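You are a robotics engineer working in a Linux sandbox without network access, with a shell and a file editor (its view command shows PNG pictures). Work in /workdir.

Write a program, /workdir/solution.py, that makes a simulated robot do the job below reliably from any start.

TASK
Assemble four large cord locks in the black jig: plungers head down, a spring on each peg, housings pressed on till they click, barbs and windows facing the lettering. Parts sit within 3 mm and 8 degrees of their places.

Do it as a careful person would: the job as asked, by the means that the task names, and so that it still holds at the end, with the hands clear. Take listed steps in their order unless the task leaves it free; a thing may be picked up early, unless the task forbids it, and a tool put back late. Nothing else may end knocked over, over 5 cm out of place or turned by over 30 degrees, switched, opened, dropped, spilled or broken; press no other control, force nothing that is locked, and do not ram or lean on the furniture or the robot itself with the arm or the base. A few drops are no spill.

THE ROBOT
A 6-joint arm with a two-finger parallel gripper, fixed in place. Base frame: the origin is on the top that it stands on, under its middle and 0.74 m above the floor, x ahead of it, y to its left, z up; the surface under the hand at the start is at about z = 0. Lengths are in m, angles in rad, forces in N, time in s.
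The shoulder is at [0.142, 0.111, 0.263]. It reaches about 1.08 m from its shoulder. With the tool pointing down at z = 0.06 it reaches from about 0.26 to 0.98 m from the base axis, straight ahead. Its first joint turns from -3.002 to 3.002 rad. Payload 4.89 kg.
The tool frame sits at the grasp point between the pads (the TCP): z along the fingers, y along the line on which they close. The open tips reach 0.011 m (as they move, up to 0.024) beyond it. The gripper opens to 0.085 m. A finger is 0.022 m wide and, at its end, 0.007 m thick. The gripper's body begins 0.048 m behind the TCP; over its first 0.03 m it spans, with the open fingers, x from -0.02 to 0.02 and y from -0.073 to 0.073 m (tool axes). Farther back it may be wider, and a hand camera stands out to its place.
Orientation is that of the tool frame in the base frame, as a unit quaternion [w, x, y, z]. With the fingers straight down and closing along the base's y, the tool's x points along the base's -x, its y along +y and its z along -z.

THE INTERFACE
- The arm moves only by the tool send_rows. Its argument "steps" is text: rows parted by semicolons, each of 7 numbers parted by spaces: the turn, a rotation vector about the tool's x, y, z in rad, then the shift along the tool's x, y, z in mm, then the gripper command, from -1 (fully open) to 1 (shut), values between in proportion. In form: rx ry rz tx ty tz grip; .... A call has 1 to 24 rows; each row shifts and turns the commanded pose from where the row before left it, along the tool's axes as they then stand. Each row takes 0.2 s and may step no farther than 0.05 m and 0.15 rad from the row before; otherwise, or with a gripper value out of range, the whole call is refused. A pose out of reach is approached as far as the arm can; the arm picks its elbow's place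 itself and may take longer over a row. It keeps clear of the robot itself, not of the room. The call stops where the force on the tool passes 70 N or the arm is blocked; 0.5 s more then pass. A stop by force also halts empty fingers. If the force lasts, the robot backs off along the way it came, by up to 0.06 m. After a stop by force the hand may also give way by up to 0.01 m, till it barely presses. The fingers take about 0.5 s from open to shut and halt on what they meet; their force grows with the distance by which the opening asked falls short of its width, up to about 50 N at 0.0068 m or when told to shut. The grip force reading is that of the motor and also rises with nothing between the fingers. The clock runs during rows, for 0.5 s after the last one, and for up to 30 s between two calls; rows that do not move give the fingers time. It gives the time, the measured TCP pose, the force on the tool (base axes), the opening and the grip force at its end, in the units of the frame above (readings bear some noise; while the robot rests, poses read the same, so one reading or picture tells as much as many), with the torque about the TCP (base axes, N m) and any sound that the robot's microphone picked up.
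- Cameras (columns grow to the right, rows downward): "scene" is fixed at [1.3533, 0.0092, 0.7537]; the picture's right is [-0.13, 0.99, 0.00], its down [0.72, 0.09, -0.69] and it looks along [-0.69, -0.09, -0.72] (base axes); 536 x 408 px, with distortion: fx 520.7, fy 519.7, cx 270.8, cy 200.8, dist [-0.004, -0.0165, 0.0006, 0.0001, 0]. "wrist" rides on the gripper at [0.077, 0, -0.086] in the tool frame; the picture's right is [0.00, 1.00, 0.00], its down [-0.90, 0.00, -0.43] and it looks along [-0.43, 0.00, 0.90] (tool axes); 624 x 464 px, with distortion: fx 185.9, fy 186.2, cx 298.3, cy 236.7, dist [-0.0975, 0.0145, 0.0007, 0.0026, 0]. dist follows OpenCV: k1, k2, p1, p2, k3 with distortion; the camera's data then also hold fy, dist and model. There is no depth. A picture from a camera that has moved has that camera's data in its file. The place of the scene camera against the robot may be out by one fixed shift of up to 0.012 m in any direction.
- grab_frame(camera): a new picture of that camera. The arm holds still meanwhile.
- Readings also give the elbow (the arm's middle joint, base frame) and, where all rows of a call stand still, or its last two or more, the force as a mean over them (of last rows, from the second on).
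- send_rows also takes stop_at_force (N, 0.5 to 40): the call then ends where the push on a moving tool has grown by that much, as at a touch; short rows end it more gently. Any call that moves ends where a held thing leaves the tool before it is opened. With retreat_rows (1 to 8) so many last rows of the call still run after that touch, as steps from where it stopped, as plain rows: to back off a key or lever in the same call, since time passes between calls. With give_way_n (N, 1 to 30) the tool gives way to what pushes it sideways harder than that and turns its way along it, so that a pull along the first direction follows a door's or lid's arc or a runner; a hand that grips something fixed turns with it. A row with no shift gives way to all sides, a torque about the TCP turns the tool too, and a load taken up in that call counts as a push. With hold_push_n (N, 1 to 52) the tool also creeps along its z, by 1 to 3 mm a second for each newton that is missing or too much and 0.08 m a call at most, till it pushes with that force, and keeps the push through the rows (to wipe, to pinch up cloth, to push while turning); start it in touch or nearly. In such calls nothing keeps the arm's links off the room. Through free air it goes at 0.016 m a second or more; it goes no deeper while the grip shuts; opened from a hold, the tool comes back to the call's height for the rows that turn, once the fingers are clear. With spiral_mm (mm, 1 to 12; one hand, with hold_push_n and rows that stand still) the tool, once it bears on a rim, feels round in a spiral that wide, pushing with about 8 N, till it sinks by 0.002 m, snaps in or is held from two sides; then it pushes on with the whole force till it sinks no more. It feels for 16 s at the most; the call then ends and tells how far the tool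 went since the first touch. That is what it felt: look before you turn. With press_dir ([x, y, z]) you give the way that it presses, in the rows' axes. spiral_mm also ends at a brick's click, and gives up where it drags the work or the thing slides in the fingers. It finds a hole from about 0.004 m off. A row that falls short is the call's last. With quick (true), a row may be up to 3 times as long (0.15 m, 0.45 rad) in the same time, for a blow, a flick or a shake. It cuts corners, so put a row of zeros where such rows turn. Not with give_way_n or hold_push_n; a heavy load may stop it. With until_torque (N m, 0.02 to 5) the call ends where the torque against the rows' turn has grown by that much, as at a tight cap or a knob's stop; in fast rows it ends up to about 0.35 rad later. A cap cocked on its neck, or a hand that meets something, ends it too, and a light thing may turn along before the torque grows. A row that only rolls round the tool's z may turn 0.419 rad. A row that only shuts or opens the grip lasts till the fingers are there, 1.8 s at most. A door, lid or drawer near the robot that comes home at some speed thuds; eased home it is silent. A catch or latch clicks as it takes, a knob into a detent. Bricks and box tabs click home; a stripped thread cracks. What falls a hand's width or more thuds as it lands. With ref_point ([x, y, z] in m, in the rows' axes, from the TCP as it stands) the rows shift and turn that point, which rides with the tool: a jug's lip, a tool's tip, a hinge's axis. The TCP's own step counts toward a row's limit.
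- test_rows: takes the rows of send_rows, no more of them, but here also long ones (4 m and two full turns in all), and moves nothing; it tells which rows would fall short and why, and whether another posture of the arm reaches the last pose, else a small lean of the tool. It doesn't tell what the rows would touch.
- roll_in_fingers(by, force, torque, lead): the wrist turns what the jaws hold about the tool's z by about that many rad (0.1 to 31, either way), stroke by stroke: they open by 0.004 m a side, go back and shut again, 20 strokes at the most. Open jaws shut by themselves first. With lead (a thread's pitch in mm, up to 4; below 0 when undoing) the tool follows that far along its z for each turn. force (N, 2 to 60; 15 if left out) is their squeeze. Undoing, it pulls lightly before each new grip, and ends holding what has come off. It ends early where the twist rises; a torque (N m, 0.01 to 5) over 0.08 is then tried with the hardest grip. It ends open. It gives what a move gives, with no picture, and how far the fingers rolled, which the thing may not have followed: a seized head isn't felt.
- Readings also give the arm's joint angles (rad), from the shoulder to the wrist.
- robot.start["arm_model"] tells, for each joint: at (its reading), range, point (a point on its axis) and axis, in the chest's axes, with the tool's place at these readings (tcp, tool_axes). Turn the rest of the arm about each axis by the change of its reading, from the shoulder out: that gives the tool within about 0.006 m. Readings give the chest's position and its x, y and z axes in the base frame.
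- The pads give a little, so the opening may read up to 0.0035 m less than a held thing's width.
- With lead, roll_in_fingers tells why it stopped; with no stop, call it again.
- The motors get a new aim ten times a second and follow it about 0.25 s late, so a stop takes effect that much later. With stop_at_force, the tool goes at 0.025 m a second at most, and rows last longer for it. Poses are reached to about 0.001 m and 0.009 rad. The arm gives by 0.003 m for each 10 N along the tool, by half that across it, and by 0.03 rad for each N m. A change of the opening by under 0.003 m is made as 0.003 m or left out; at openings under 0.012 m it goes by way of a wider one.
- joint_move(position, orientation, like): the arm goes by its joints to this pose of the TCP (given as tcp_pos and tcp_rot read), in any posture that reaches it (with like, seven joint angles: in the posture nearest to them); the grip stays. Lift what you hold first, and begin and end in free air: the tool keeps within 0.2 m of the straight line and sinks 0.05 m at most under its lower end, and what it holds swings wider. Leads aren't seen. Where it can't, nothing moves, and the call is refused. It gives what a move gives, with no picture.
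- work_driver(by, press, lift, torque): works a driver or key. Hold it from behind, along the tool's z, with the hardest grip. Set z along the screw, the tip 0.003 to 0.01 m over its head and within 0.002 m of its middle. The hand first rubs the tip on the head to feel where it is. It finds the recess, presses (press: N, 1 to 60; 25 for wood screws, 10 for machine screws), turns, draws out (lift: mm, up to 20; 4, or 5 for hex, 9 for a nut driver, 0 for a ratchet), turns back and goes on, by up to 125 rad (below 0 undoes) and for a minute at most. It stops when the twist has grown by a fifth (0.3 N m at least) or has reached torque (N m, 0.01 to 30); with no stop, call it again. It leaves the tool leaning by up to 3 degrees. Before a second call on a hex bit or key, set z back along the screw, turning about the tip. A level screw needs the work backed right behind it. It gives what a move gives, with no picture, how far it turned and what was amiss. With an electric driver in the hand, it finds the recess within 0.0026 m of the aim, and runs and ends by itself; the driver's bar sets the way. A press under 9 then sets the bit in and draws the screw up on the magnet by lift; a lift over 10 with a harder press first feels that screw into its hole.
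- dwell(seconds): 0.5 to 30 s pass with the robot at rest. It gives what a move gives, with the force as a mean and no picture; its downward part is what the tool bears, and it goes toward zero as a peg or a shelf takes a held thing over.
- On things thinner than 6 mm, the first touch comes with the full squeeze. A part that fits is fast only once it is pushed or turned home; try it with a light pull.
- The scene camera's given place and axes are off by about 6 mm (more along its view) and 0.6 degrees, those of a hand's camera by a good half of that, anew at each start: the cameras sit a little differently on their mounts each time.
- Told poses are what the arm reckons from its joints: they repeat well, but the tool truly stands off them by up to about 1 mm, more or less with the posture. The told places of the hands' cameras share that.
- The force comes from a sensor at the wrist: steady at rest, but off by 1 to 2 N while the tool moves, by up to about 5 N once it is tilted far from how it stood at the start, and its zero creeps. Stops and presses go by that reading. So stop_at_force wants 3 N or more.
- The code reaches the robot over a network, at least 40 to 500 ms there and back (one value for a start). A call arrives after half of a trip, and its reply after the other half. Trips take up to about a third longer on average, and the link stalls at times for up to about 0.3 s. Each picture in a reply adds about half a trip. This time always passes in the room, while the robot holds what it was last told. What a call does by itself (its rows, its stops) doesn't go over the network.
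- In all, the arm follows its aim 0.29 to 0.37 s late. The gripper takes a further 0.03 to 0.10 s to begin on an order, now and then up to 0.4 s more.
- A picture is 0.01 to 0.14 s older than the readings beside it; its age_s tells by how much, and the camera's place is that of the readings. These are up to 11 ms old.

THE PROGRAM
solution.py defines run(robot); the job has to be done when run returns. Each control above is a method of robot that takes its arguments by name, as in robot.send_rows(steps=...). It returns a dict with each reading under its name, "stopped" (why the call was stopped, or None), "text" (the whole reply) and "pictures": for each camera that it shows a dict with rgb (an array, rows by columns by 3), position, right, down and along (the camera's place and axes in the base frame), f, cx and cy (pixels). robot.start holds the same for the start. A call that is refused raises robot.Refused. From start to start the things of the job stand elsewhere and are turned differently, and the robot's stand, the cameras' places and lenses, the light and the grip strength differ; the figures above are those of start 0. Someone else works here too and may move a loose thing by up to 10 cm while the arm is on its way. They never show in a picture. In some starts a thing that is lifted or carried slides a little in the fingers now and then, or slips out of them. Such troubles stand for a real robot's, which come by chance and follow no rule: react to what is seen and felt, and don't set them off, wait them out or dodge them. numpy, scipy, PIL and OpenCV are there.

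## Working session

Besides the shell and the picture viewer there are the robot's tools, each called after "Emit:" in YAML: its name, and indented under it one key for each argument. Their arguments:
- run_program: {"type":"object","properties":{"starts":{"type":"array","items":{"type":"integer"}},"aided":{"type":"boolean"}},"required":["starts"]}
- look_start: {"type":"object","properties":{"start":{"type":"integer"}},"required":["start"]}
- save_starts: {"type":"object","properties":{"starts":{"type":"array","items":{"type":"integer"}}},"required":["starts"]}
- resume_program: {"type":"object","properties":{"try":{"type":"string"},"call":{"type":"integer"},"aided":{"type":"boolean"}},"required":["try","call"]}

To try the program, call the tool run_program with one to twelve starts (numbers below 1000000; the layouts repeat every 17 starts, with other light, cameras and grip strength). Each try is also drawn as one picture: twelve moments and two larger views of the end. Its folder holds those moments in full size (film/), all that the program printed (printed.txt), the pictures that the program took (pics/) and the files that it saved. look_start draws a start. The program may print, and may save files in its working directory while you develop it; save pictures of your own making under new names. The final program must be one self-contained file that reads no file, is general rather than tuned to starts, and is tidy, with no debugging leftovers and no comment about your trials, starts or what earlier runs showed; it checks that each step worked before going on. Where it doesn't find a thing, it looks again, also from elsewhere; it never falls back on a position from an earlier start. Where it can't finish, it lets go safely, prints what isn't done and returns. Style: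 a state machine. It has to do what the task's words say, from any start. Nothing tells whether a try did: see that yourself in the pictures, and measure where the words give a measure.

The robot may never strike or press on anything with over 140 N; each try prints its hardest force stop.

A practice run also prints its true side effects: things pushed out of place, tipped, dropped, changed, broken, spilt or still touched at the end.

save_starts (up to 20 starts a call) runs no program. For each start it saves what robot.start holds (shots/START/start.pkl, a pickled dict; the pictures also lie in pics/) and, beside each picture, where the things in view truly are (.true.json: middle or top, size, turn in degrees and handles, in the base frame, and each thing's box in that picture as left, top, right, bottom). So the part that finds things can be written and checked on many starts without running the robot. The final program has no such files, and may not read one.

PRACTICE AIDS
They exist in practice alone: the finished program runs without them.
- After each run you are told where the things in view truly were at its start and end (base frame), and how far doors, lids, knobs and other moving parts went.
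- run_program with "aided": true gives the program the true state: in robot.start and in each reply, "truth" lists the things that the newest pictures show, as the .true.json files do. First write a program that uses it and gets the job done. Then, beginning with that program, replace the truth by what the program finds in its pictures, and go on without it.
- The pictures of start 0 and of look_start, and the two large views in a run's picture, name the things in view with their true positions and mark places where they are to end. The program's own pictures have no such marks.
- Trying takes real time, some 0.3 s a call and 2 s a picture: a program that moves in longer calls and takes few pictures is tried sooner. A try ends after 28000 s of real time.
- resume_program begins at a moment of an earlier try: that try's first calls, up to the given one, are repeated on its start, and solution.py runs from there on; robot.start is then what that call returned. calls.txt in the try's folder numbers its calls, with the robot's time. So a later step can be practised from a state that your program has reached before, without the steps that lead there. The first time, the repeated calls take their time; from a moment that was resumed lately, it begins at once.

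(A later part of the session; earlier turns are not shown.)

```bash
cd /workdir && cat src/a_geometry.py src/b_arm.py src/c_view.py src/d_shapes.py
```

```text
"""Assembles four cord locks in the jig: plungers, then springs, then housings.

Lengths are in metres; a pose is a 4 x 4 matrix in the robot's base frame.
"""
from dataclasses import dataclass, field
from enum import Enum, auto
from functools import cached_property, lru_cache
from itertools import product
from typing import Callable

import cv2
import numpy as np
from scipy import ndimage
from scipy.optimize import least_squares
from scipy.spatial import cKDTree
from scipy.spatial.transform import Rotation

MM = 0.001
DEG = np.pi / 180
EX, EY, EZ = np.eye(3)


# ---------------------------------------------------------------- geometry

def unit(v):
    v = np.asarray(v, float)
    return v / np.maximum(np.sqrt(np.einsum("...i,...i", v, v)), 1e-12)[..., None]


def shift(x=0.0, y=0.0, z=0.0):
    pose = np.eye(4)
    pose[:3, 3] = x, y, z
    return pose


def turn(rotvec):
    pose = np.eye(4)
    pose[:3, :3] = cv2.Rodrigues(np.asarray(rotvec, float))[0]
    return pose


def frame(axes, origin):
    pose = np.eye(4)
    pose[:3, :3], pose[:3, 3] = axes, origin
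    return pose


def inverse(pose):
    return frame(pose[:3, :3].T, -pose[:3, 3] @ pose[:3, :3])


def carry(pose, points):
    return np.asarray(points, float) @ pose[:3, :3].T + pose[:3, 3]


def rotvec_of(matrix):
    return Rotation.from_matrix(matrix[:3, :3]).as_rotvec()


def nudge(pose, step):
    """The pose turned about its own origin by step[3:] and shifted by step[:3]."""
    return frame(turn(step[3:])[:3, :3] @ pose[:3, :3], pose[:3, 3] + step[:3])


def raised(pose, height):
    return shift(0, 0, height) @ pose


def gap(start, end):
    """The step that nudges one pose onto another."""
    return np.r_[end[:3, 3] - start[:3, 3], rotvec_of(end[:3, :3] @ start[:3, :3].T)]


def apart(first, second):
    """The level distance between places."""
    return np.linalg.norm((first - second)[..., :2], axis=-1)


def heading(pose):
    return np.arctan2(pose[1, 0], pose[0, 0])


def slant(direction):
    """The angle from the vertical."""
    return np.arccos(np.clip(direction[2], -1, 1))


def on_table(x, y, yaw, z=0.0):
    return shift(x, y, z) @ turn(EZ * yaw)


def tool_pose(position, yaw, tilt=0.0):
    """Fingers down, the camera looking towards yaw; a tilt swings the fingers that way too."""
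    return shift(*position) @ turn(EZ * yaw) @ turn(EY * (np.pi - tilt))


class Box:
    def __init__(self, pose, low, high):
        low, high = np.asarray(low, float), np.asarray(high, float)
        self.pose = pose @ shift(*(low + high) / 2)
        self.half = np.abs(high - low) / 2

    def local(self, points):
        return (points - self.pose[:3, 3]) @ self.pose[:3, :3]

    def corners(self):
        return carry(self.pose, (np.indices((2, 2, 2)).reshape(3, -1).T * 2 - 1) * self.half)

    def distance(self, points):
        x, y, z = (np.abs(along) - half for along, half in zip(np.moveaxis(self.local(points), -1, 0), self.half))
        outside = np.sqrt(np.maximum(x, 0) ** 2 + np.maximum(y, 0) ** 2 + np.maximum(z, 0) ** 2)
        return outside + np.minimum(np.maximum(np.maximum(x, y), z), 0)

    def hides(self, eye, points):
        """Which of the points lie behind or in the box, seen from the eye."""
        enter, leave = 0.0, 1.0
        for start, end, half in zip(self.local(eye), np.moveaxis(self.local(points), -1, 0), self.half):
            way = end - start + 1e-12
            a, b = (-half - start) / way, (half - start) / way
            enter, leave = np.maximum(enter, np.minimum(a, b)), np.minimum(leave, np.maximum(a, b))
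        return enter < leave


# ---------------------------------------------------------------- the arm

FULL_OPENING = 0.085
CAMERA_IN_TOOL = shift(0.077, 0.0, -0.086) @ turn(-EY * 0.4449) @ turn(EZ * np.pi / 2)


def tip_reach(opening):
    """How far the fingertips stand beyond the TCP: they swing forward as they close."""
    return np.interp(opening, [0.0, 0.02, 0.045, 0.06, 0.075, 0.085], [0.0243, 0.024, 0.0218, 0.019, 0.015, 0.0113])


def hand_boxes(tool, opening, margin=0.0):
    """The pads, the links behind them and the palm."""
    inner, tip = opening / 2, tip_reach(opening)
    spans = [((0.020, -0.040, -0.150), (0.040, -0.047))]
    for side in (1, -1):
        spans += [((0.011, side * inner, tip - 0.0375), (side * (inner + 0.007), tip)),
                  ((0.0135, side * (inner + 0.003), tip - 0.050), (side * (inner + 0.015), tip - 0.014)),
                  ((0.020, side * (inner / 2 + 0.005), -0.095), (side * (inner * 0.55 + 0.050), tip - 0.040))]
    boxes = [Box(tool, (-x, y0, z0), (x, y1, z1)) for (x, y0, z0), (y1, z1) in spans]
    for box in boxes:
        box.half += margin
    return boxes


@lru_cache
def hand_bulk(opening):
    """All that can touch something, the wrist and the camera included, as boxes in the tool frame and their corners."""
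    boxes = hand_boxes(np.eye(4), opening) + [Box(np.eye(4), (-0.0375, -0.045, -0.16), (0.0375, 0.045, -0.078)),
                                              Box(np.eye(4), (0.02, -0.03, -0.125), (0.10, 0.03, -0.075))]
    return boxes, np.concatenate([box.corners() for box in boxes])


def underside(tool, opening):
    """The height of the hand's lowest point."""
    return tool[2, 3] + (hand_bulk(opening)[1] @ tool[2, :3]).min()


class Linkage:
    """Where the arm's links stand for a tool pose, in its elbow-up posture."""
    UPPER_ARM, FOREARM, SIDE_STEP, WRIST_LINK, WRIST_ACROSS, HAND = 0.425, 0.392, 0.134, 0.1, 0.127, 0.242
    ROLL_LIMIT = 3.0

    def __init__(self, start):
        self.shoulder = np.add(start["chest position"], start["arm_model"]["point"][0])

    def _wrist(self, pose):
        centre = pose[:3, 3] - self.HAND * pose[:3, 2]
        out = centre - self.shoulder
        pan = np.arctan2(out[1], out[0]) - np.arcsin(min(1.0, self.SIDE_STEP / np.hypot(*out[:2])))
        side = np.array([-np.sin(pan), np.cos(pan), 0.0])
        return centre, side, unit(np.cross(pose[:3, 2], side))

    def roll(self, pose):
        """The last joint's angle."""
        link = self._wrist(pose)[2]
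        return np.arctan2(link @ pose[:3, 1], -link @ pose[:3, 0])

    def _joints(self, pose):
        centre, side, link = self._wrist(pose)
        knuckle = centre - self.WRIST_LINK * link
        wrist = knuckle - self.WRIST_ACROSS * side
        return centre, knuckle, wrist, side

    def spare_reach(self, pose):
        centre, knuckle, wrist, _ = self._joints(pose)
        span = np.linalg.norm(wrist - self.shoulder)
        inmost = min(np.hypot(*point[:2]) for point in (pose[:3, 3], centre, knuckle))
        return min(self.UPPER_ARM + self.FOREARM - span, span - 0.25, inmost - 0.26)

    def reaches(self, pose):
        return self.spare_reach(pose) > 6 * MM and abs(self.roll(pose)) < self.ROLL_LIMIT

    def spheres(self, pose):
        """Centres and radii of spheres that cover the wrist and the forearm."""
        centre, knuckle, wrist, side = self._joints(pose)
        out = wrist - self.shoulder
        span = np.linalg.norm(out)
        along = (self.UPPER_ARM ** 2 - self.FOREARM ** 2 + span ** 2) / (2 * span)
        rise = np.sqrt(max(self.UPPER_ARM ** 2 - along ** 2, 0.0))
        elbow = self.shoulder + along * out / span + rise * unit(np.cross(out, side))
        axis, link = pose[:3, 2], unit(centre - knuckle)
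        centres = [centre + 0.08 * axis, centre + 0.04 * axis, centre, centre - 0.03 * axis,
                   centre - 0.05 * link, knuckle, knuckle - 0.03 * link, knuckle - 0.06 * side,
                   wrist, wrist - 0.02 * side]
        centres += [wrist + share * (elbow - wrist) for share in (0.12, 0.24, 0.36, 0.5)]
        return np.array(centres), np.full(len(centres), 0.05)

    def path(self, start, end):
        """Poses along a straight line; the hand rolls the way that its last joint allows."""
        swing = np.cross(start[:3, 2], end[:3, 2])
        swing = unit(swing) * np.arctan2(np.linalg.norm(swing), start[:3, 2] @ end[:3, 2])
        travel = end[:3, 3] - start[:3, 3]
        first, last = self.roll(start), self.roll(end)
        pan = np.arccos(np.clip(self._wrist(start)[1] @ self._wrist(end)[1], -1, 1))
        turning = np.linalg.norm(swing) + abs(last - first) + pan
        count = int(max(np.linalg.norm(travel) / 0.04, turning / 0.13)) + 1
        poses = []
        for share in np.arange(1, count + 1) / count:
            pose = nudge(start, share * np.r_[travel, swing])
            poses.append(pose @ turn(EZ * (first + share * (last - first) - self.roll(pose))))
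        return poses


class Arm:
    """Moves the tool by rows, and keeps track of the pose that they command."""
    FREE_STRIDE, LOADED_STRIDE = 0.042, 0.016

    def __init__(self, robot):
        self.robot = robot
        self.linkage = Linkage(robot.start)
        self.reading = robot.start
        self.aim = self.pose
        self.opening = FULL_OPENING
        self.stride = self.FREE_STRIDE
        self.snaps = 0

    @property
    def pose(self):
        w, x, y, z = self.reading["tcp_rot"]
        return frame(Rotation.from_quat([x, y, z, w]).as_matrix(), self.reading["tcp_pos"])

    @property
    def width(self):
        return self.reading["gripper_width"]

    @property
    def force(self):
        return np.array(self.reading["contact_force"])

    @property
    def fell_short(self):
        return "out of reach" in self.reading["text"]

    def _send(self, poses, **options):
        grip = float(np.clip(1 - 2 * self.opening / FULL_OPENING, -1, 1))
        rows = []
        for before, after in zip([self.aim] + poses, poses):
            step = inverse(before) @ after
            rows.append(" ".join(f"{v:.5f}" for v in (*rotvec_of(step), *step[:3, 3] / MM, grip)))
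        self.reading = self.robot.send_rows(steps="; ".join(rows), **options)
        self.snaps += "snap" in str(self.reading.get("heard"))

    def follow(self, stops, **options):
        """Runs through the poses, with rows between those that lie far apart. False if something stopped the arm."""
        poses = []
        for before, after in zip([self.aim] + stops, stops):
            step = gap(before, after)
            count = int(max(np.linalg.norm(step[:3]) / self.stride, np.linalg.norm(step[3:]) / 0.135)) + 1
            poses += [nudge(before, step * (k + 1) / count) for k in range(count)]
        for first in range(0, len(poses), 24):
            batch = poses[first:first + 24]
            self._send(batch, **options)
            if self.reading["stopped"] or self.fell_short:
                self.aim = self.pose
                return False
            miss = gap(batch[-1], self.pose)
            size = max(np.linalg.norm(miss[:3]) / MM, np.linalg.norm(miss[3:]) / 0.012)
            self.aim = nudge(batch[-1], np.interp(size, (0.6, 1.6), (0.3, 1.0)) * miss)
        return True

    def move(self, *goals, rest=1):
        poses, start = [], self.aim
        for goal in goals:
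            poses += self.linkage.path(start, goal)
            start = goal
        return self.follow(poses + [start] * rest)

    def settle(self, goal):
        """Comes down on a pose, again if need be, till the tool stands close to it."""
        for _ in range(5):
            if not self.move(raised(goal, 4 * MM), goal, rest=2):
                return False
            if np.linalg.norm(gap(self.pose, goal)[:2]) < 0.35 * MM:
                break
        return True

    def feel(self, goal, force, stride=1 * MM):
        """Creeps straight to the goal, or up to the first touch. Gives the distance that was left."""
        start, step = self.aim, gap(self.aim, goal)
        length = np.linalg.norm(step[:3])
        count = int(length / stride) + 1
        if self.follow([nudge(start, step * (k + 1) / count) for k in range(count)], stop_at_force=force):
            return 0.0
        left = gap(self.pose, goal)[:3] @ unit(step[:3])
        self.aim = nudge(goal, -step * left / length)
        return max(left, 1e-6)

    def push(self, force):
        self._send([self.aim] * 12, hold_push_n=force)
        self.aim = self.pose

    def back_off(self, direction, distance):
        """Draws the hand straight back; the first stretch takes up what it was pressed in by."""
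        start = self.aim
        for stretch in (min(distance, 0.02), distance):
            self.move(nudge(start, np.r_[direction * stretch, 0, 0, 0]))

    def set_opening(self, opening):
        self.opening = opening
        self.follow([self.aim])

    def picture(self, camera="wrist"):
        return self.robot.grab_frame(camera=camera)["pictures"][camera]


# ---------------------------------------------------------------- pictures

class Mount:
    """How the hand camera truly sits against its told place, in its own axes."""

    def __init__(self):
        self.offset = np.eye(4)

    def correct(self, step):
        self.offset = self.offset @ frame(turn(step[3:])[:3, :3], step[:3])


class View:
    """One picture with its camera, and the hand if that stands in the picture."""

    def __init__(self, picture, mount=None, opening=None):
        u, _, vt = np.linalg.svd(np.stack([picture["right"], picture["down"], picture["along"]], 1))
        self.told = frame(u @ vt, picture["position"])
        self.mount = mount or Mount()
        self.focal = np.array([picture["f"], picture.get("fy", picture["f"])])
        self.centre = np.array([picture["cx"], picture["cy"]])
        self.dist = np.asarray(picture.get("dist", np.zeros(5)), float)
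        self.rgb = np.asarray(picture["rgb"], np.float32)
        self.table = table_colour(self.rgb[:len(self.rgb) * 2 // 3:3, ::3])
        self.tool = self.told @ inverse(CAMERA_IN_TOOL)
        self.hand = [] if opening is None else hand_boxes(self.tool, opening, margin=1 * MM)
        self._channels = {}

    def channel(self, name):
        """A mix of the colours that is high on one kind of thing and low on the table, in light or shade."""
        if name not in self._channels:
            red, green, blue = np.moveaxis(self.rgb / self.table.astype(np.float32), -1, 0)
            ratio = self.table[2] / self.table[0]
            self._channels[name] = {
                "white": lambda: (blue - red) * ratio / (1 - ratio),
                "black": lambda: 1 + (ratio * blue - red) / (1 - ratio),
                "red": lambda: red - green,
                "wood": lambda: 2 * (green - blue),
                "light": lambda: self.rgb.mean(-1) / self.table[0],
                "foreign": lambda: np.hypot((blue - red) / 0.3, (green - 0.6 * red - 0.4 * blue) / 0.06) / (red + 0.1),
            }[name]().astype(np.float32)
        return self._channels[name]

    def hidden(self, points, boxes=()):
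        covered = np.zeros(points.shape[:-1], bool)
        for box in (*self.hand, *boxes):
            covered |= box.hides(self.eye, points)
        return covered

    def silhouette(self, boxes):
        """1 in the pixels that the boxes take."""
        rows, columns = self.rgb.shape[:2]
< truncated lines 382-584 >
...here."""
    channel = "white"
    contrast = 0.12

    def __init__(self):
        self.rim = np.zeros((0, 3, 3))

    def add_edge(self, start, end, first, second, spacing):
        count = max(1, round(np.linalg.norm(end - start) / spacing))
        points = start + (np.arange(count) + 0.5)[:, None] / count * (end - start)
        normals = np.broadcast_to([first, second], (count, 2, 3))
        self.rim = np.concatenate([self.rim, np.concatenate([points[:, None], normals], 1)])

    def add_prism(self, corners, low, high, axis, spacing, caps=(True, True)):
        """The edges of a polygon drawn out along an axis; seen against the axis, the solid lies to its left."""
        ahead = np.roll(corners, -1, 0)
        normals = unit(np.cross(ahead - corners, axis))
        for a, b, normal, before in zip(corners, ahead, normals, np.roll(normals, 1, 0)):
            for wanted, level, sign in zip(caps, (low, high), (-1, 1)):
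                if wanted:
                    self.add_edge(a + level * axis, b + level * axis, normal, sign * axis, spacing)
            self.add_edge(a + low * axis, a + high * axis, normal, before, spacing)

    def solid(self, points):
        return np.zeros(points.shape[:-1], bool)

    def outline(self, eye):
        """The edge points where the surface turns away from the eye, and the outward direction across the view."""
        points, first, second = self.rim.transpose(1, 0, 2)
        sight = unit(points - eye)
        a, b = (first * sight).sum(1), (second * sight).sum(1)
        turning = a * b < 0
        points, sight = points[turning], sight[turning]
        outward = unit(np.abs(b[turning, None]) * first[turning] + np.abs(a[turning, None]) * second[turning])
        steps = np.arange(1.0, 30.0, 1.5)[:, None, None] * MM
        visible = ~self.solid(points + 0.4 * MM * outward - steps * sight).any(0)
        return points[visible], outward[visible]


class Part(Shape):
    """A part of a lock. Its origin is its middle, x runs along it, z points up as it is assembled.

    Marks tell its flips apart, while its twins are poses that make no difference. Looks are sets of directions
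    to see it from. It is lowered from entry above its seat, at the offsets of search, till it stops within seat_play.
    """
    marks = ()
    twins = seat_turns = [np.eye(4)]

    def sample_volume(self):
        """Points on its surface (skin), well inside it (core) and just outside it (shell)."""
        grid = lattice(-self.half - 5 * MM, self.half + 5 * MM, 0.5 * MM)
        inside = self.solid(grid)
        depth, height = ndimage.distance_transform_edt(inside) / 2, ndimage.distance_transform_edt(~inside) / 2
        self.spans = [(-self.half, self.half)]
        self.skin = thinned(grid[inside & (depth < 0.6)], 900)
        self.core = thinned(grid[depth >= 1.4], 48)
        self.shell = thinned(grid[(height > 2) & (height < 4)], 64)

    def upright(self):
        return [shift(0, 0, self.half[2])]

    def flat(self):
        return [shift(0, 0, self.half[1]) @ turn(EX * side * np.pi / 2) for side in (1, -1)]

    def resting_height(self, axes):
        return -(self.skin @ axes[2]).min()

    def covers(self, eye, points):
        """Which lines of sight through these points meet the part."""
        reach = np.linalg.norm(self.half)
        sight = unit(points - eye)
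        nearest = points - (points * sight).sum(-1, keepdims=True) * sight
        return self.solid(nearest + np.arange(-reach, reach, 1.5 * MM)[:, None, None] * sight).any(0)


class Plunger(Part):
    """The head is on -z, the barb on -y."""
    name = "plunger"
    half = np.array([15.8, 3.1, 10.75]) * MM
    HALF_PROFILE = [(0, -10.75), (7.5, -10.5), (13.8, -9.75), (15.3, -8.55), (15.8, -5.75), (15.8, 6.25), (14.6, 9.05),
                    (11.8, 10.75), (4.0, 10.75), (2.9, 9.45), (2.9, 2.55), (1.45, 2.55), (0.75, 13.85)]
    grips = [grip(EY, 6.5, (0, 0, 6.75), [3.5], 2.5),
             *(grip(EY, 6.5, (x, 0, 6.75), [3.5], 3, cost=0.4) for x in (-9, 9)),
             *(grip(EX, 31.6, (0, 0, z), [2, 3, 4.5], 1.75, cost=0.6) for z in (2, 4.5)),
             *(grip(EZ, 21.5, (x, 0, 0.1), [2, 3, 4.5], 2, cost=0.9) for x in (-8, 8))]
    flips = [np.eye(4), turn(EZ * np.pi)]
    looks = [[(0, -42), (0, 0), (0, 42)], [(25, 0), (0, 0)], [(-25, 0), (12, 0)]]
    seat_height, entry, seat_play, seat_force = 26.75 * MM, 10 * MM, 1.4 * MM, 12
    search = [(0, 0), (1.2, 0), (-1.2, 0), (0, 0.9), (0, -0.9), (2.6, 0), (-2.6, 0), (0, 1.8), (0, -1.8)]

    def __init__(self):
        super().__init__()
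        right = np.array(self.HALF_PROFILE)
        profile = np.r_[right, right[:0:-1] * (-1, 1)]
        angles = -np.arange(12) * np.pi / 6
        holes = [(x, 3.75) + 4.05 * np.c_[np.cos(angles), np.sin(angles)] for x in (-9, 9)]
        for loop in (profile, *holes):
            self.add_prism(np.insert(loop, 1, 0, 1) * MM, -3.0 * MM, 3.0 * MM, -EY, 1.3 * MM)
        x, _, z = self.rim[:, 0].T
        self.rim = self.rim[(np.abs(x) > 2 * MM) | (z < 0)]
        self.face = np.zeros((300, 340), np.uint8)
        cv2.fillPoly(self.face, [np.round((loop + (17, 15)) * 10).astype(np.int32) for loop in (profile, *holes)], 1)
        self.sample_volume()
        barb = lattice((-0.7, -4.1, 0), (0.7, -3.7, 0), 0.35).reshape(-1, 3) * MM
        self.marks = [Mark(barb, np.r_[barb - EX * 2.9 * MM, barb + EX * 2.9 * MM],
                           lambda to_eye: abs(to_eye[1]) < 0.07, threshold=0.15, scale=0.4)]

    def solid(self, points):
        column = np.clip(points[..., 0] / MM * 10 + 170, 0, 339).astype(int)
        row = np.clip(points[..., 2] / MM * 10 + 150, 0, 299).astype(int)
        peg = (np.abs(points[..., 0]) < 2 * MM) & (points[..., 2] > 2.55 * MM)
        return (self.face[row, column] > 0) & (np.abs(points[..., 1]) < np.where(peg, 1.0 * MM, 3.0 * MM))


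class Housing(Part):
    """A pebble with its mouth on -z and its window on -y."""
    name = "housing"
    half = np.array([21.4, 7.1, 13.85]) * MM
    SQUARENESS = (2.55, 4.5)
    HOLES, HOLE_RADIUS = (-9 * MM, 9 * MM), 4.55 * MM
    grips = [grip(EY, 13.7, (0, 0, 0), [6, 4], 4), grip(EX, 43.2, (0, 0, 0), [3, 3.5, 4.5, 6], 2.9),
             grip(EZ, 27.8, (0, 0, 0), [3, 4.5, 6], 2.9, cost=0.3)]
    flips = [np.eye(4), turn(EZ * np.pi), turn(EX * np.pi), turn(EY * np.pi)]
    looks = [[(0, -42), (0, 0), (0, 42)], [(0, 52), (0, -52)]]
    seat_height, entry, seat_play, seat_force = 38 * MM, 27 * MM, 5 * MM, 4
    search = [(0, 0), (2.5, 0), (-2.5, 0), (0, 1.3), (0, -1.3), (5, 0), (-5, 0)]

    def __init__(self):
        super().__init__()
        for angle in np.arange(16) * np.pi / 8:
            radial = np.array([np.cos(angle), 0, np.sin(angle)])
            for x in self.HOLES:
                for side in (1, -1):
                    point = self.on_face(*(EX * x + self.HOLE_RADIUS * radial)[::2], side)
                    self.rim = np.concatenate([self.rim, [[point, side * EY, -radial]]])
        self.sample_volume()
        for angle in np.array([18, -18, 36, -36]) * DEG:
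            axis = turn(EY * angle)[:3, 0]
            touch = self.support(axis) / MM
            self.grips = self.grips + [grip(axis, 2 * touch @ axis, (0, 0, 0), [4.5, 6], 2.9, 1.0, touch - (touch @ axis) * axis)]
        z = np.linspace(-7.5, -4, 8) * MM
        window = Mark(np.r_[self.on_face(-3 * MM, z, -1), self.on_face(3 * MM, z, -1)], self.on_face(0.0, z, -1),
                      lambda to_eye: to_eye[1] < -0.45 and abs(to_eye[0]) < 0.5, threshold=0.25, scale=0.3)
        mouth = Mark(self.on_rim(5.2, -5.2), self.on_rim(1, -1), lambda to_eye: to_eye[2] < -0.88, threshold=0.2, scale=0.4)
        lips = [Mark(self.on_rim(4.4 * side), self.on_rim(6 * side, 2.3 * side),
                     lambda to_eye, side=side: -0.88 < to_eye[2] < -0.4 and side * to_eye[1] > 0, threshold=0.12, scale=0.2)
                for side in (1, -1)]
        self.marks = [window, mouth, *lips]

    def on_rim(self, *levels):
        """Points along the side with the mouth, so many millimetres off the middle plane."""
        p, q = self.SQUARENESS
        x, y = np.array(list(product([-11, -9, -7, -5, -3, 3, 5, 7, 9, 11], levels))).T * MM
        z = ((1 - np.abs(y / self.half[1]) ** q) ** (p / q) - np.abs(x / self.half[0]) ** p) ** (1 / p)
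        return np.c_[x, y, -z * self.half[2]]

    def on_face(self, x, z, side):
        p, q = self.SQUARENESS
        radius = (np.abs(x / self.half[0]) ** p + np.abs(z / self.half[2]) ** p) ** (1 / p)
        return np.stack(np.broadcast_arrays(x, side * self.half[1] * (1 - radius ** q) ** (1 / q), z), -1)

    def solid(self, points):
        p, q = self.SQUARENESS
        x, y, z = np.moveaxis(np.abs(points / self.half).astype(np.float32), -1, 0)
        bored = np.hypot(np.abs(points[..., 0]) - self.HOLES[1], points[..., 2]) < self.HOLE_RADIUS
        return ((x ** p + z ** p) ** (q / p) + y ** q < 1) & ~bored

    def support(self, directions):
        """The points of the pebble that lie farthest in these directions."""
        p, q = (n / (n - 1) for n in self.SQUARENESS)
        x, y, z = np.moveaxis(np.abs(directions * self.half) + 1e-12, -1, 0)
        flat = (x ** p + z ** p) ** (1 / p)
        whole = (flat ** q + y ** q) ** (1 / q)
        scale = (flat / whole) ** (q - 1)
        point = np.stack([scale * (x / flat) ** (p - 1), (y / whole) ** (q - 1), scale * (z / flat) ** (p - 1)], -1)
        return point * self.half * np.sign(directions)

    def outline(self, eye):
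        across = unit(np.cross(eye, np.eye(3)[np.argmin(np.abs(eye))]))
        angles = np.arange(192)[:, None] * np.pi / 96
        outward = np.cos(angles) * across + np.sin(angles) * unit(np.cross(eye, across))
        for _ in range(3):
            points = self.support(outward)
            sight = unit(points - eye)
            outward = unit(outward - (outward * sight).sum(1, keepdims=True) * sight)
        run = np.cumsum(np.linalg.norm(points - np.roll(points, 1, 0), axis=1))
        even = np.unique(np.searchsorted(run, np.linspace(0, run[-1], 72, endpoint=False)))
        rim, face, wall = self.rim.transpose(1, 0, 2)
        sight = unit(rim - eye)
        a, b = (face * sight).sum(1), (wall * sight).sum(1)
        near = (a < -0.35) & (b > 0.05)
        into_hole = unit(b[near, None] * face[near] - a[near, None] * wall[near])
        return np.r_[points[even], rim[near]], np.r_[outward[even], into_hole]


class Spring(Part):
    name = "spring"
    half = np.array([2.2, 2.2, 9.0]) * MM
    grips = [grip(EY, 4.3, (0, 0, 5), [4, 2, 1.2], 1.1), grip(EY, 4.3, (0, 0, 7), [2, 1.2, 0.6], 0.6, cost=0.3),
             grip(EZ, 18, (0, 0, 0), [1.5, 1.2], 1, cost=1.5)]
    twins = [turn(EZ * yaw * DEG) for yaw in (0, 90, 45, 135)] + [turn(EY * np.pi)]
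    seat_turns = [turn(EZ * yaw * DEG) for yaw in (0, 180, 90, 270)]
    looks = [[(0, -27), (0, 0), (0, 27)], [(27, 0), (-27, 0)]]
    seat_height, entry, seat_play, seat_force = 38.5 * MM, 15 * MM, 5 * MM, 4
    search = [(0, 0), (1.3, 0), (-1.3, 0), (0, 1.2), (0, -1.2), (2.6, 0), (-2.6, 0),
              (1.3, 1.2), (1.3, -1.2), (-1.3, 1.2), (-1.3, -1.2), (3.9, 0), (-3.9, 0)]

    def __init__(self):
        super().__init__()
        angles = np.arange(20) * np.pi / 10
        self.add_prism(np.c_[np.cos(angles), np.sin(angles), 0 * angles] * self.half[0], -self.half[2], self.half[2], EZ, 1 * MM)
        self.sample_volume()

    def flat(self):
        return [shift(0, 0, self.half[0]) @ turn(EY * side * np.pi / 2) for side in (1, -1)]

    def solid(self, points):
        return (np.hypot(points[..., 0], points[..., 1]) < self.half[0]) & (np.abs(points[..., 2]) < self.half[2])


class Block(Shape):
    """A long box on the table, origin under its middle.

    Its colour is a channel that rises through the tone on it. Extras are smaller boxes (low and high corner) on it,
    posts are such boxes too thin to hide anything, and ledges are other heights at which a part can rest there.
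    """

    def __init__(self, name, colour, tone, size, extras=(), posts=(), ledges=()):
        super().__init__()
        self.name, self.colour, self.tone, self.contrast = name, colour, tone, (tone[1] - tone[0]) / 2
        self.channel = "light" if colour == "wood" else colour
        self.size = np.array(size) * MM
        self.floors = np.array([size[2], *ledges]) * MM
        corners = np.array([(1, 1, 0), (-1, 1, 0), (-1, -1, 0), (1, -1, 0)]) * self.size / 2
        self.add_prism(corners, 0.0, self.size[2], EZ, 2.5 * MM, caps=(False, True))
        self.spans = [(corners[2], corners[0] + EZ * self.size[2]), *np.array(extras) * MM]
        grids = [lattice(low, high, 2 * MM) for low, high in [*self.spans, *np.array(posts) * MM]]
        self.skin = np.concatenate([face.reshape(-1, 3) for grid in grids
                                    for face in (grid[:, :, -1], grid[[0, -1]], grid[:, [0, -1]])])


@dataclass(eq=False)
class Thing:
    shape: Shape
    pose: np.ndarray
    agreement: float = 0.0
    merit: float = 0.0
    ground: float = 0.0
    passed_over: bool = False

    @property
    def place(self):
        return self.pose[:3, 3]

    @property
    def upright(self):
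        return bool(slant(self.pose[:3, 2]) < 6 * DEG)

    def levelled(self):
        """The nearest pose in which a plunger or housing stands or lies on its ground."""
        rest = min(self.shape.upright() + self.shape.flat(), key=lambda rest: np.linalg.norm(rest[2, :3] - self.pose[2, :3]))
        return on_table(*self.place[:2], heading(self.pose), self.ground) @ rest

    def off_level(self):
        return np.abs(self.points() - carry(self.levelled(), self.shape.skin)).max()

    def points(self):
        return carry(self.pose, self.shape.skin)

    def boxes(self):
        return [Box(self.pose, low, high) for low, high in self.shape.spans]


LIKELY, SURE = 0.58, 0.7
SLOTS = np.array([-78, -26, 26, 78]) * MM
SLOT_LENGTH = 33 * MM
PINS = np.array([-57, -19, 19, 57]) * MM

PLUNGER, SPRING, HOUSING = Plunger(), Spring(), Housing()
JIG = Block("jig", "black", (0.6, 0.9), (211.6, 38.4, 22), [((-128, -12, 0), (128, 12, 5))], ledges=[16, 30])
SPRING_RACK = Block("spring rack", "red", (0.2, 0.6), (150, 30, 14),
                    posts=[((x - 1, -1, 14), (x + 1, 1, 24)) for x in PINS / MM])
PLUNGER_RACK = Block("plunger rack", "wood", (0.1, 0.35), (184, 30, 14))
HOUSING_RACK = Block("housing rack", "wood", (0.1, 0.35), (210, 30, 10),
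                     [((x - 15, -3, 10), (x + 15, 3, 21)) for x in SLOTS / MM])
ORDER = (PLUNGER, SPRING, HOUSING)


@dataclass(eq=False)
class Lock:
    """What has been put together in one slot of the jig. It is doubtful till its top part has been checked."""
    slot: float
    parts: list = field(default_factory=list)
    doubtful: bool = False
    clicked: bool = False
    given_up: bool = False
    vain_presses: int = 0

    @property
    def lacking(self):
        return ORDER[len(self.parts):]
```

```bash
cd /workdir && sed -n 50,212p src/c_view.py; sed -n 1,45p src/d_shapes.py
```

```text
    def silhouette(self, boxes):
        """1 in the pixels that the boxes take."""
        rows, columns = self.rgb.shape[:2]
        ends = self.eye + self.rays(np.indices((columns // 3, rows // 3)).T * 3 + 1.0)
        covered = np.any([np.zeros(len(ends), bool)] + [box.hides(self.eye, ends) for box in boxes], 0)
        return cv2.resize(covered.reshape(rows // 3, -1).astype(np.float32), (columns, rows))

    @cached_property
    def unobstructed(self):
        return np.pad(1 - self.silhouette(self.hand)[3:-3, 3:-3], 3)

    def mark_specks(self, grey_boxes):
        """Makes the channel "speck": white parts, which have to be whiter in front of grey things."""
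        grey = cv2.dilate(self.silhouette(grey_boxes), np.ones((3, 3), np.uint8))
        self._channels["speck"] = ramp(without_sheen(self.channel("white")) - 0.45 * grey, 0.05, 0.4)

    def mark_steel(self, known_boxes):
        """Makes the channel "steel": thin grey things on any ground; nan where known things stand."""
        scale = self.focal[0] / self.eye[2]
        white = cv2.GaussianBlur(self.channel("white"), (0, 0), max(0.6, 0.55 * MM * scale))
        steel = ramp(cv2.morphologyEx(white, cv2.MORPH_TOPHAT, disc(5 * MM * scale)), 0.07, 0.25)
        steel = cv2.morphologyEx(steel, cv2.MORPH_CLOSE, disc(1.4 * MM * scale))
        self._channels["steel"] = np.where(self.silhouette(known_boxes) > 0.1, np.float32("nan"), steel)

    def look_up(self, channel, points, boxes=()):
        """A channel's values where these points appear; nan for those out of sight or seen at too flat an angle."""
        uv = self.project(points)
        seen = (sample(self.unobstructed, uv) > 0.9) & (unit(points - self.eye)[..., 2] < -0.5)
        flat = points.reshape(-1, 3)
        low, high = np.array([(column.min(), column.max()) for column in flat.T]).T
        for box in boxes:
            if box.distance((low + high) / 2) < np.linalg.norm(high - low) / 2 + 0.05:
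                seen[seen] = ~box.hides(self.eye, points[seen])
        return np.where(seen, sample(self.channel(channel), uv), np.nan)

    @property
    def pose(self):
        return self.told @ self.mount.offset

    @property
    def eye(self):
        return self.pose[:3, 3]

    def project(self, points):
        """Pixel coordinates of points; those behind the camera land far outside the picture."""
        pose = self.pose
        q = (points - pose[:3, 3]) @ pose[:3, :3]
        depth = np.maximum(q[..., 2], 1e-4)
        x, y = q[..., 0] / depth, q[..., 1] / depth
        r = x * x + y * y
        k1, k2, p1, p2, k3 = self.dist
        gain = 1 + r * (k1 + r * (k2 + r * k3))
        uv = np.stack([x * gain + 2 * p1 * x * y + p2 * (r + 2 * x * x),
                       y * gain + p1 * (r + 2 * y * y) + 2 * p2 * x * y], -1) * self.focal + self.centre
        corner = np.hypot(*self.rgb.shape[:2]) / 2 / self.focal[0]
        uv[r > 2.0 * corner ** 2] = -1000.0
        return uv

    def rays(self, pixels):
        matrix = np.array([[self.focal[0], 0, self.centre[0]], [0, self.focal[1], self.centre[1]], [0, 0, 1]])
        flat = cv2.undistortPointsIter(np.asarray(pixels, float).reshape(-1, 1, 2), matrix, self.dist,
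                                       None, None, (cv2.TERM_CRITERIA_COUNT, 40, 0))[:, 0]
        return unit(np.c_[flat, np.ones(len(flat))] @ self.pose[:3, :3].T)

    def framed(self, uv, margin=3):
        rows, columns = self.rgb.shape[:2]
        return ((uv[..., 0] >= margin) & (uv[..., 0] < columns - margin)
                & (uv[..., 1] >= margin) & (uv[..., 1] < rows - margin))


def sample(image, uv):
    """Bilinear values of an image at pixel coordinates of any shape."""
    flat = uv.reshape(-1, 2).astype(np.float32)
    count = len(flat)
    flat = np.pad(flat, ((0, -count % 1024 + 1024 * (count == 0)), (0, 0))).reshape(-1, 1024, 2)
    values = cv2.remap(image, flat, None, cv2.INTER_LINEAR, borderMode=cv2.BORDER_REPLICATE)
    return values.reshape(-1, *image.shape[2:])[:count].reshape(uv.shape[:-1] + image.shape[2:])


class Plan:
    """A regular grid of points on a level plane."""

    def __init__(self, pose, low, high, pitch):
        self.pose, self.low, self.pitch = pose, np.asarray(low, float), pitch
        x, y = np.meshgrid(np.arange(low[0], high[0], pitch), np.arange(low[1], high[1], pitch))
        self.shape = x.shape
        self.points = carry(pose, np.stack([x, y, 0 * x], -1))

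    def at(self, height):
        return self.points + EZ * height

    def cells(self, points):
        """Column and row of points."""
        return (carry(inverse(self.pose), points)[..., :2] - self.low) / self.pitch

    def grown(self, mask, margin):
        return cv2.dilate(mask.astype(np.uint8), disc(margin / self.pitch)) > 0

    def footprint(self, points, margin):
        """The cells under the convex hull of the points, and within a margin of it."""
        mask = np.zeros(self.shape, np.uint8)
        cv2.fillConvexPoly(mask, cv2.convexHull(np.rint(self.cells(points)).astype(np.int32)), 1)
        return self.grown(mask, margin)

    def bar_mean(self, image, yaw, length, width, along=0.0, across=0.0):
        """For each cell, the mean of the image over a rectangle laid there."""
        reach = int(np.hypot(length / 2 + abs(along), width / 2 + abs(across)) / self.pitch) + 2
        x, y = np.meshgrid(*[np.arange(-reach, reach + 1) * self.pitch] * 2)
        angle = yaw - heading(self.pose)
        a = x * np.cos(angle) + y * np.sin(angle) - along
        b = y * np.cos(angle) - x * np.sin(angle) - across
        kernel = (np.clip((length / 2 - np.abs(a)) / self.pitch + 0.5, 0, 1)
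                  * np.clip((width / 2 - np.abs(b)) / self.pitch + 0.5, 0, 1))
        return cv2.filter2D(image.astype(np.float32), -1, (kernel / kernel.sum()).astype(np.float32),
                            borderType=cv2.BORDER_CONSTANT)


def disc(radius):
    return cv2.getStructuringElement(cv2.MORPH_ELLIPSE, (2 * round(radius) + 1,) * 2)


def ramp(value, low, high):
    return np.clip((value - low) / (high - low), 0, 1)


def without_sheen(white):
    """Takes the broad gleam of the table's varnish out of the white channel."""
    small = np.clip(white[::4, ::4] * 100 + 100, 70, 130).astype(np.uint8)
    sheen = cv2.resize(cv2.medianBlur(small, 25).astype(np.float32), white.shape[::-1])
    return white - (sheen - 100) / 100


def table_colour(colours):
    """The median of those colours that could be the wooden top."""
    colours = colours.reshape(-1, 3)
    red, green, blue = colours.T
    wooden = (red > 1.15 * green) & (red < 1.9 * green) & (green > 1.1 * blue) & (red > 30)
    return np.median(colours[wooden] if wooden.sum() > 50 else colours, axis=0)


def jig_candidates(view):
    """Poses of black bars of the jig's size that have bare table around them, the likeliest first."""
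    plan = Plan(np.eye(4), (-0.2, -1.0), (1.2, 1.0), 4 * MM)
    uv = view.project(plan.at(0.012))
    seen = view.framed(uv)
    colours = sample(cv2.GaussianBlur(view.rgb, (0, 0), 0.7), uv)
    table = table_colour(colours[seen])
    red, _, blue = np.moveaxis(colours / table, -1, 0)
    black = ramp(red, 0.7, 0.45) * ramp(blue / (red + 0.02), 1.0, 1.25) * seen
    wood = ramp(blue / (red + 0.02), 1.35, 1.15) * ramp(red, 0.3, 0.5) * seen
    yaws = np.arange(0, 180, 4) * DEG
    scores = []
    for yaw in yaws:
        sides = [plan.bar_mean(wood, yaw, 0.2, 0.014, across=side) for side in (-0.042, 0.042)]
        ends = [plan.bar_mean(wood, yaw, 0.02, 0.05, along=end) for end in (-0.14, 0.14)]
        scores.append(plan.bar_mean(black, yaw, 0.21, 0.032) * np.sqrt(np.maximum(sides[0] * sides[1], 0))
                      * (0.5 + 0.25 * (ends[0] + ends[1])))
    best, which = np.max(scores, 0), np.argmax(scores, 0)
    peaks = np.argwhere((best == ndimage.maximum_filter(best, 31)) & (best > 0.15))
    peaks = sorted(map(tuple, peaks), key=lambda cell: -best[cell])[:3]
    return [(best[cell], on_table(*plan.points[cell][:2], yaws[which[cell]])) for cell in peaks]


# ---------------------------------------------------------------- shapes of the things

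def lattice(low, high, pitch):
    """Points that fill a box evenly, its faces included."""
    axes = [np.linspace(a, b, int(np.ceil((b - a) / pitch - 1e-6)) + 1) for a, b in zip(low, high)]
    return np.stack(np.meshgrid(*axes, indexing="ij"), -1)


def thinned(points, count):
    return points[np.random.default_rng(0).permutation(len(points))[:count]]


@dataclass
class Grip:
    """Two opposite places for the pads, in the part's own axes, and how deep and near to a pad's edge they may lie.

    Where the pads meet a rounded part askew, they touch it by the stagger to either side of the point.
    """
    axis: np.ndarray
    width: float
    point: np.ndarray
    depths: np.ndarray
    margin: float
    cost: float
    stagger: np.ndarray


def grip(axis, width, point, depths, margin, cost=0.0, stagger=(0, 0, 0)):
    return Grip(axis, width * MM, np.array(point) * MM, np.array(depths) * MM, margin * MM, cost, np.array(stagger) * MM)


@dataclass
class Mark:
    """A feature that tells a part's sides apart: it makes the bright points lighter than the dark ones."""
    bright: np.ndarray
    dark: np.ndarray
    shows_from: Callable
    threshold: float
    scale: float


class Shape:
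    """A solid known by points on its sharp edges, each with the normals of the two faces that meet there."""
    channel = "white"
    contrast = 0.12
```

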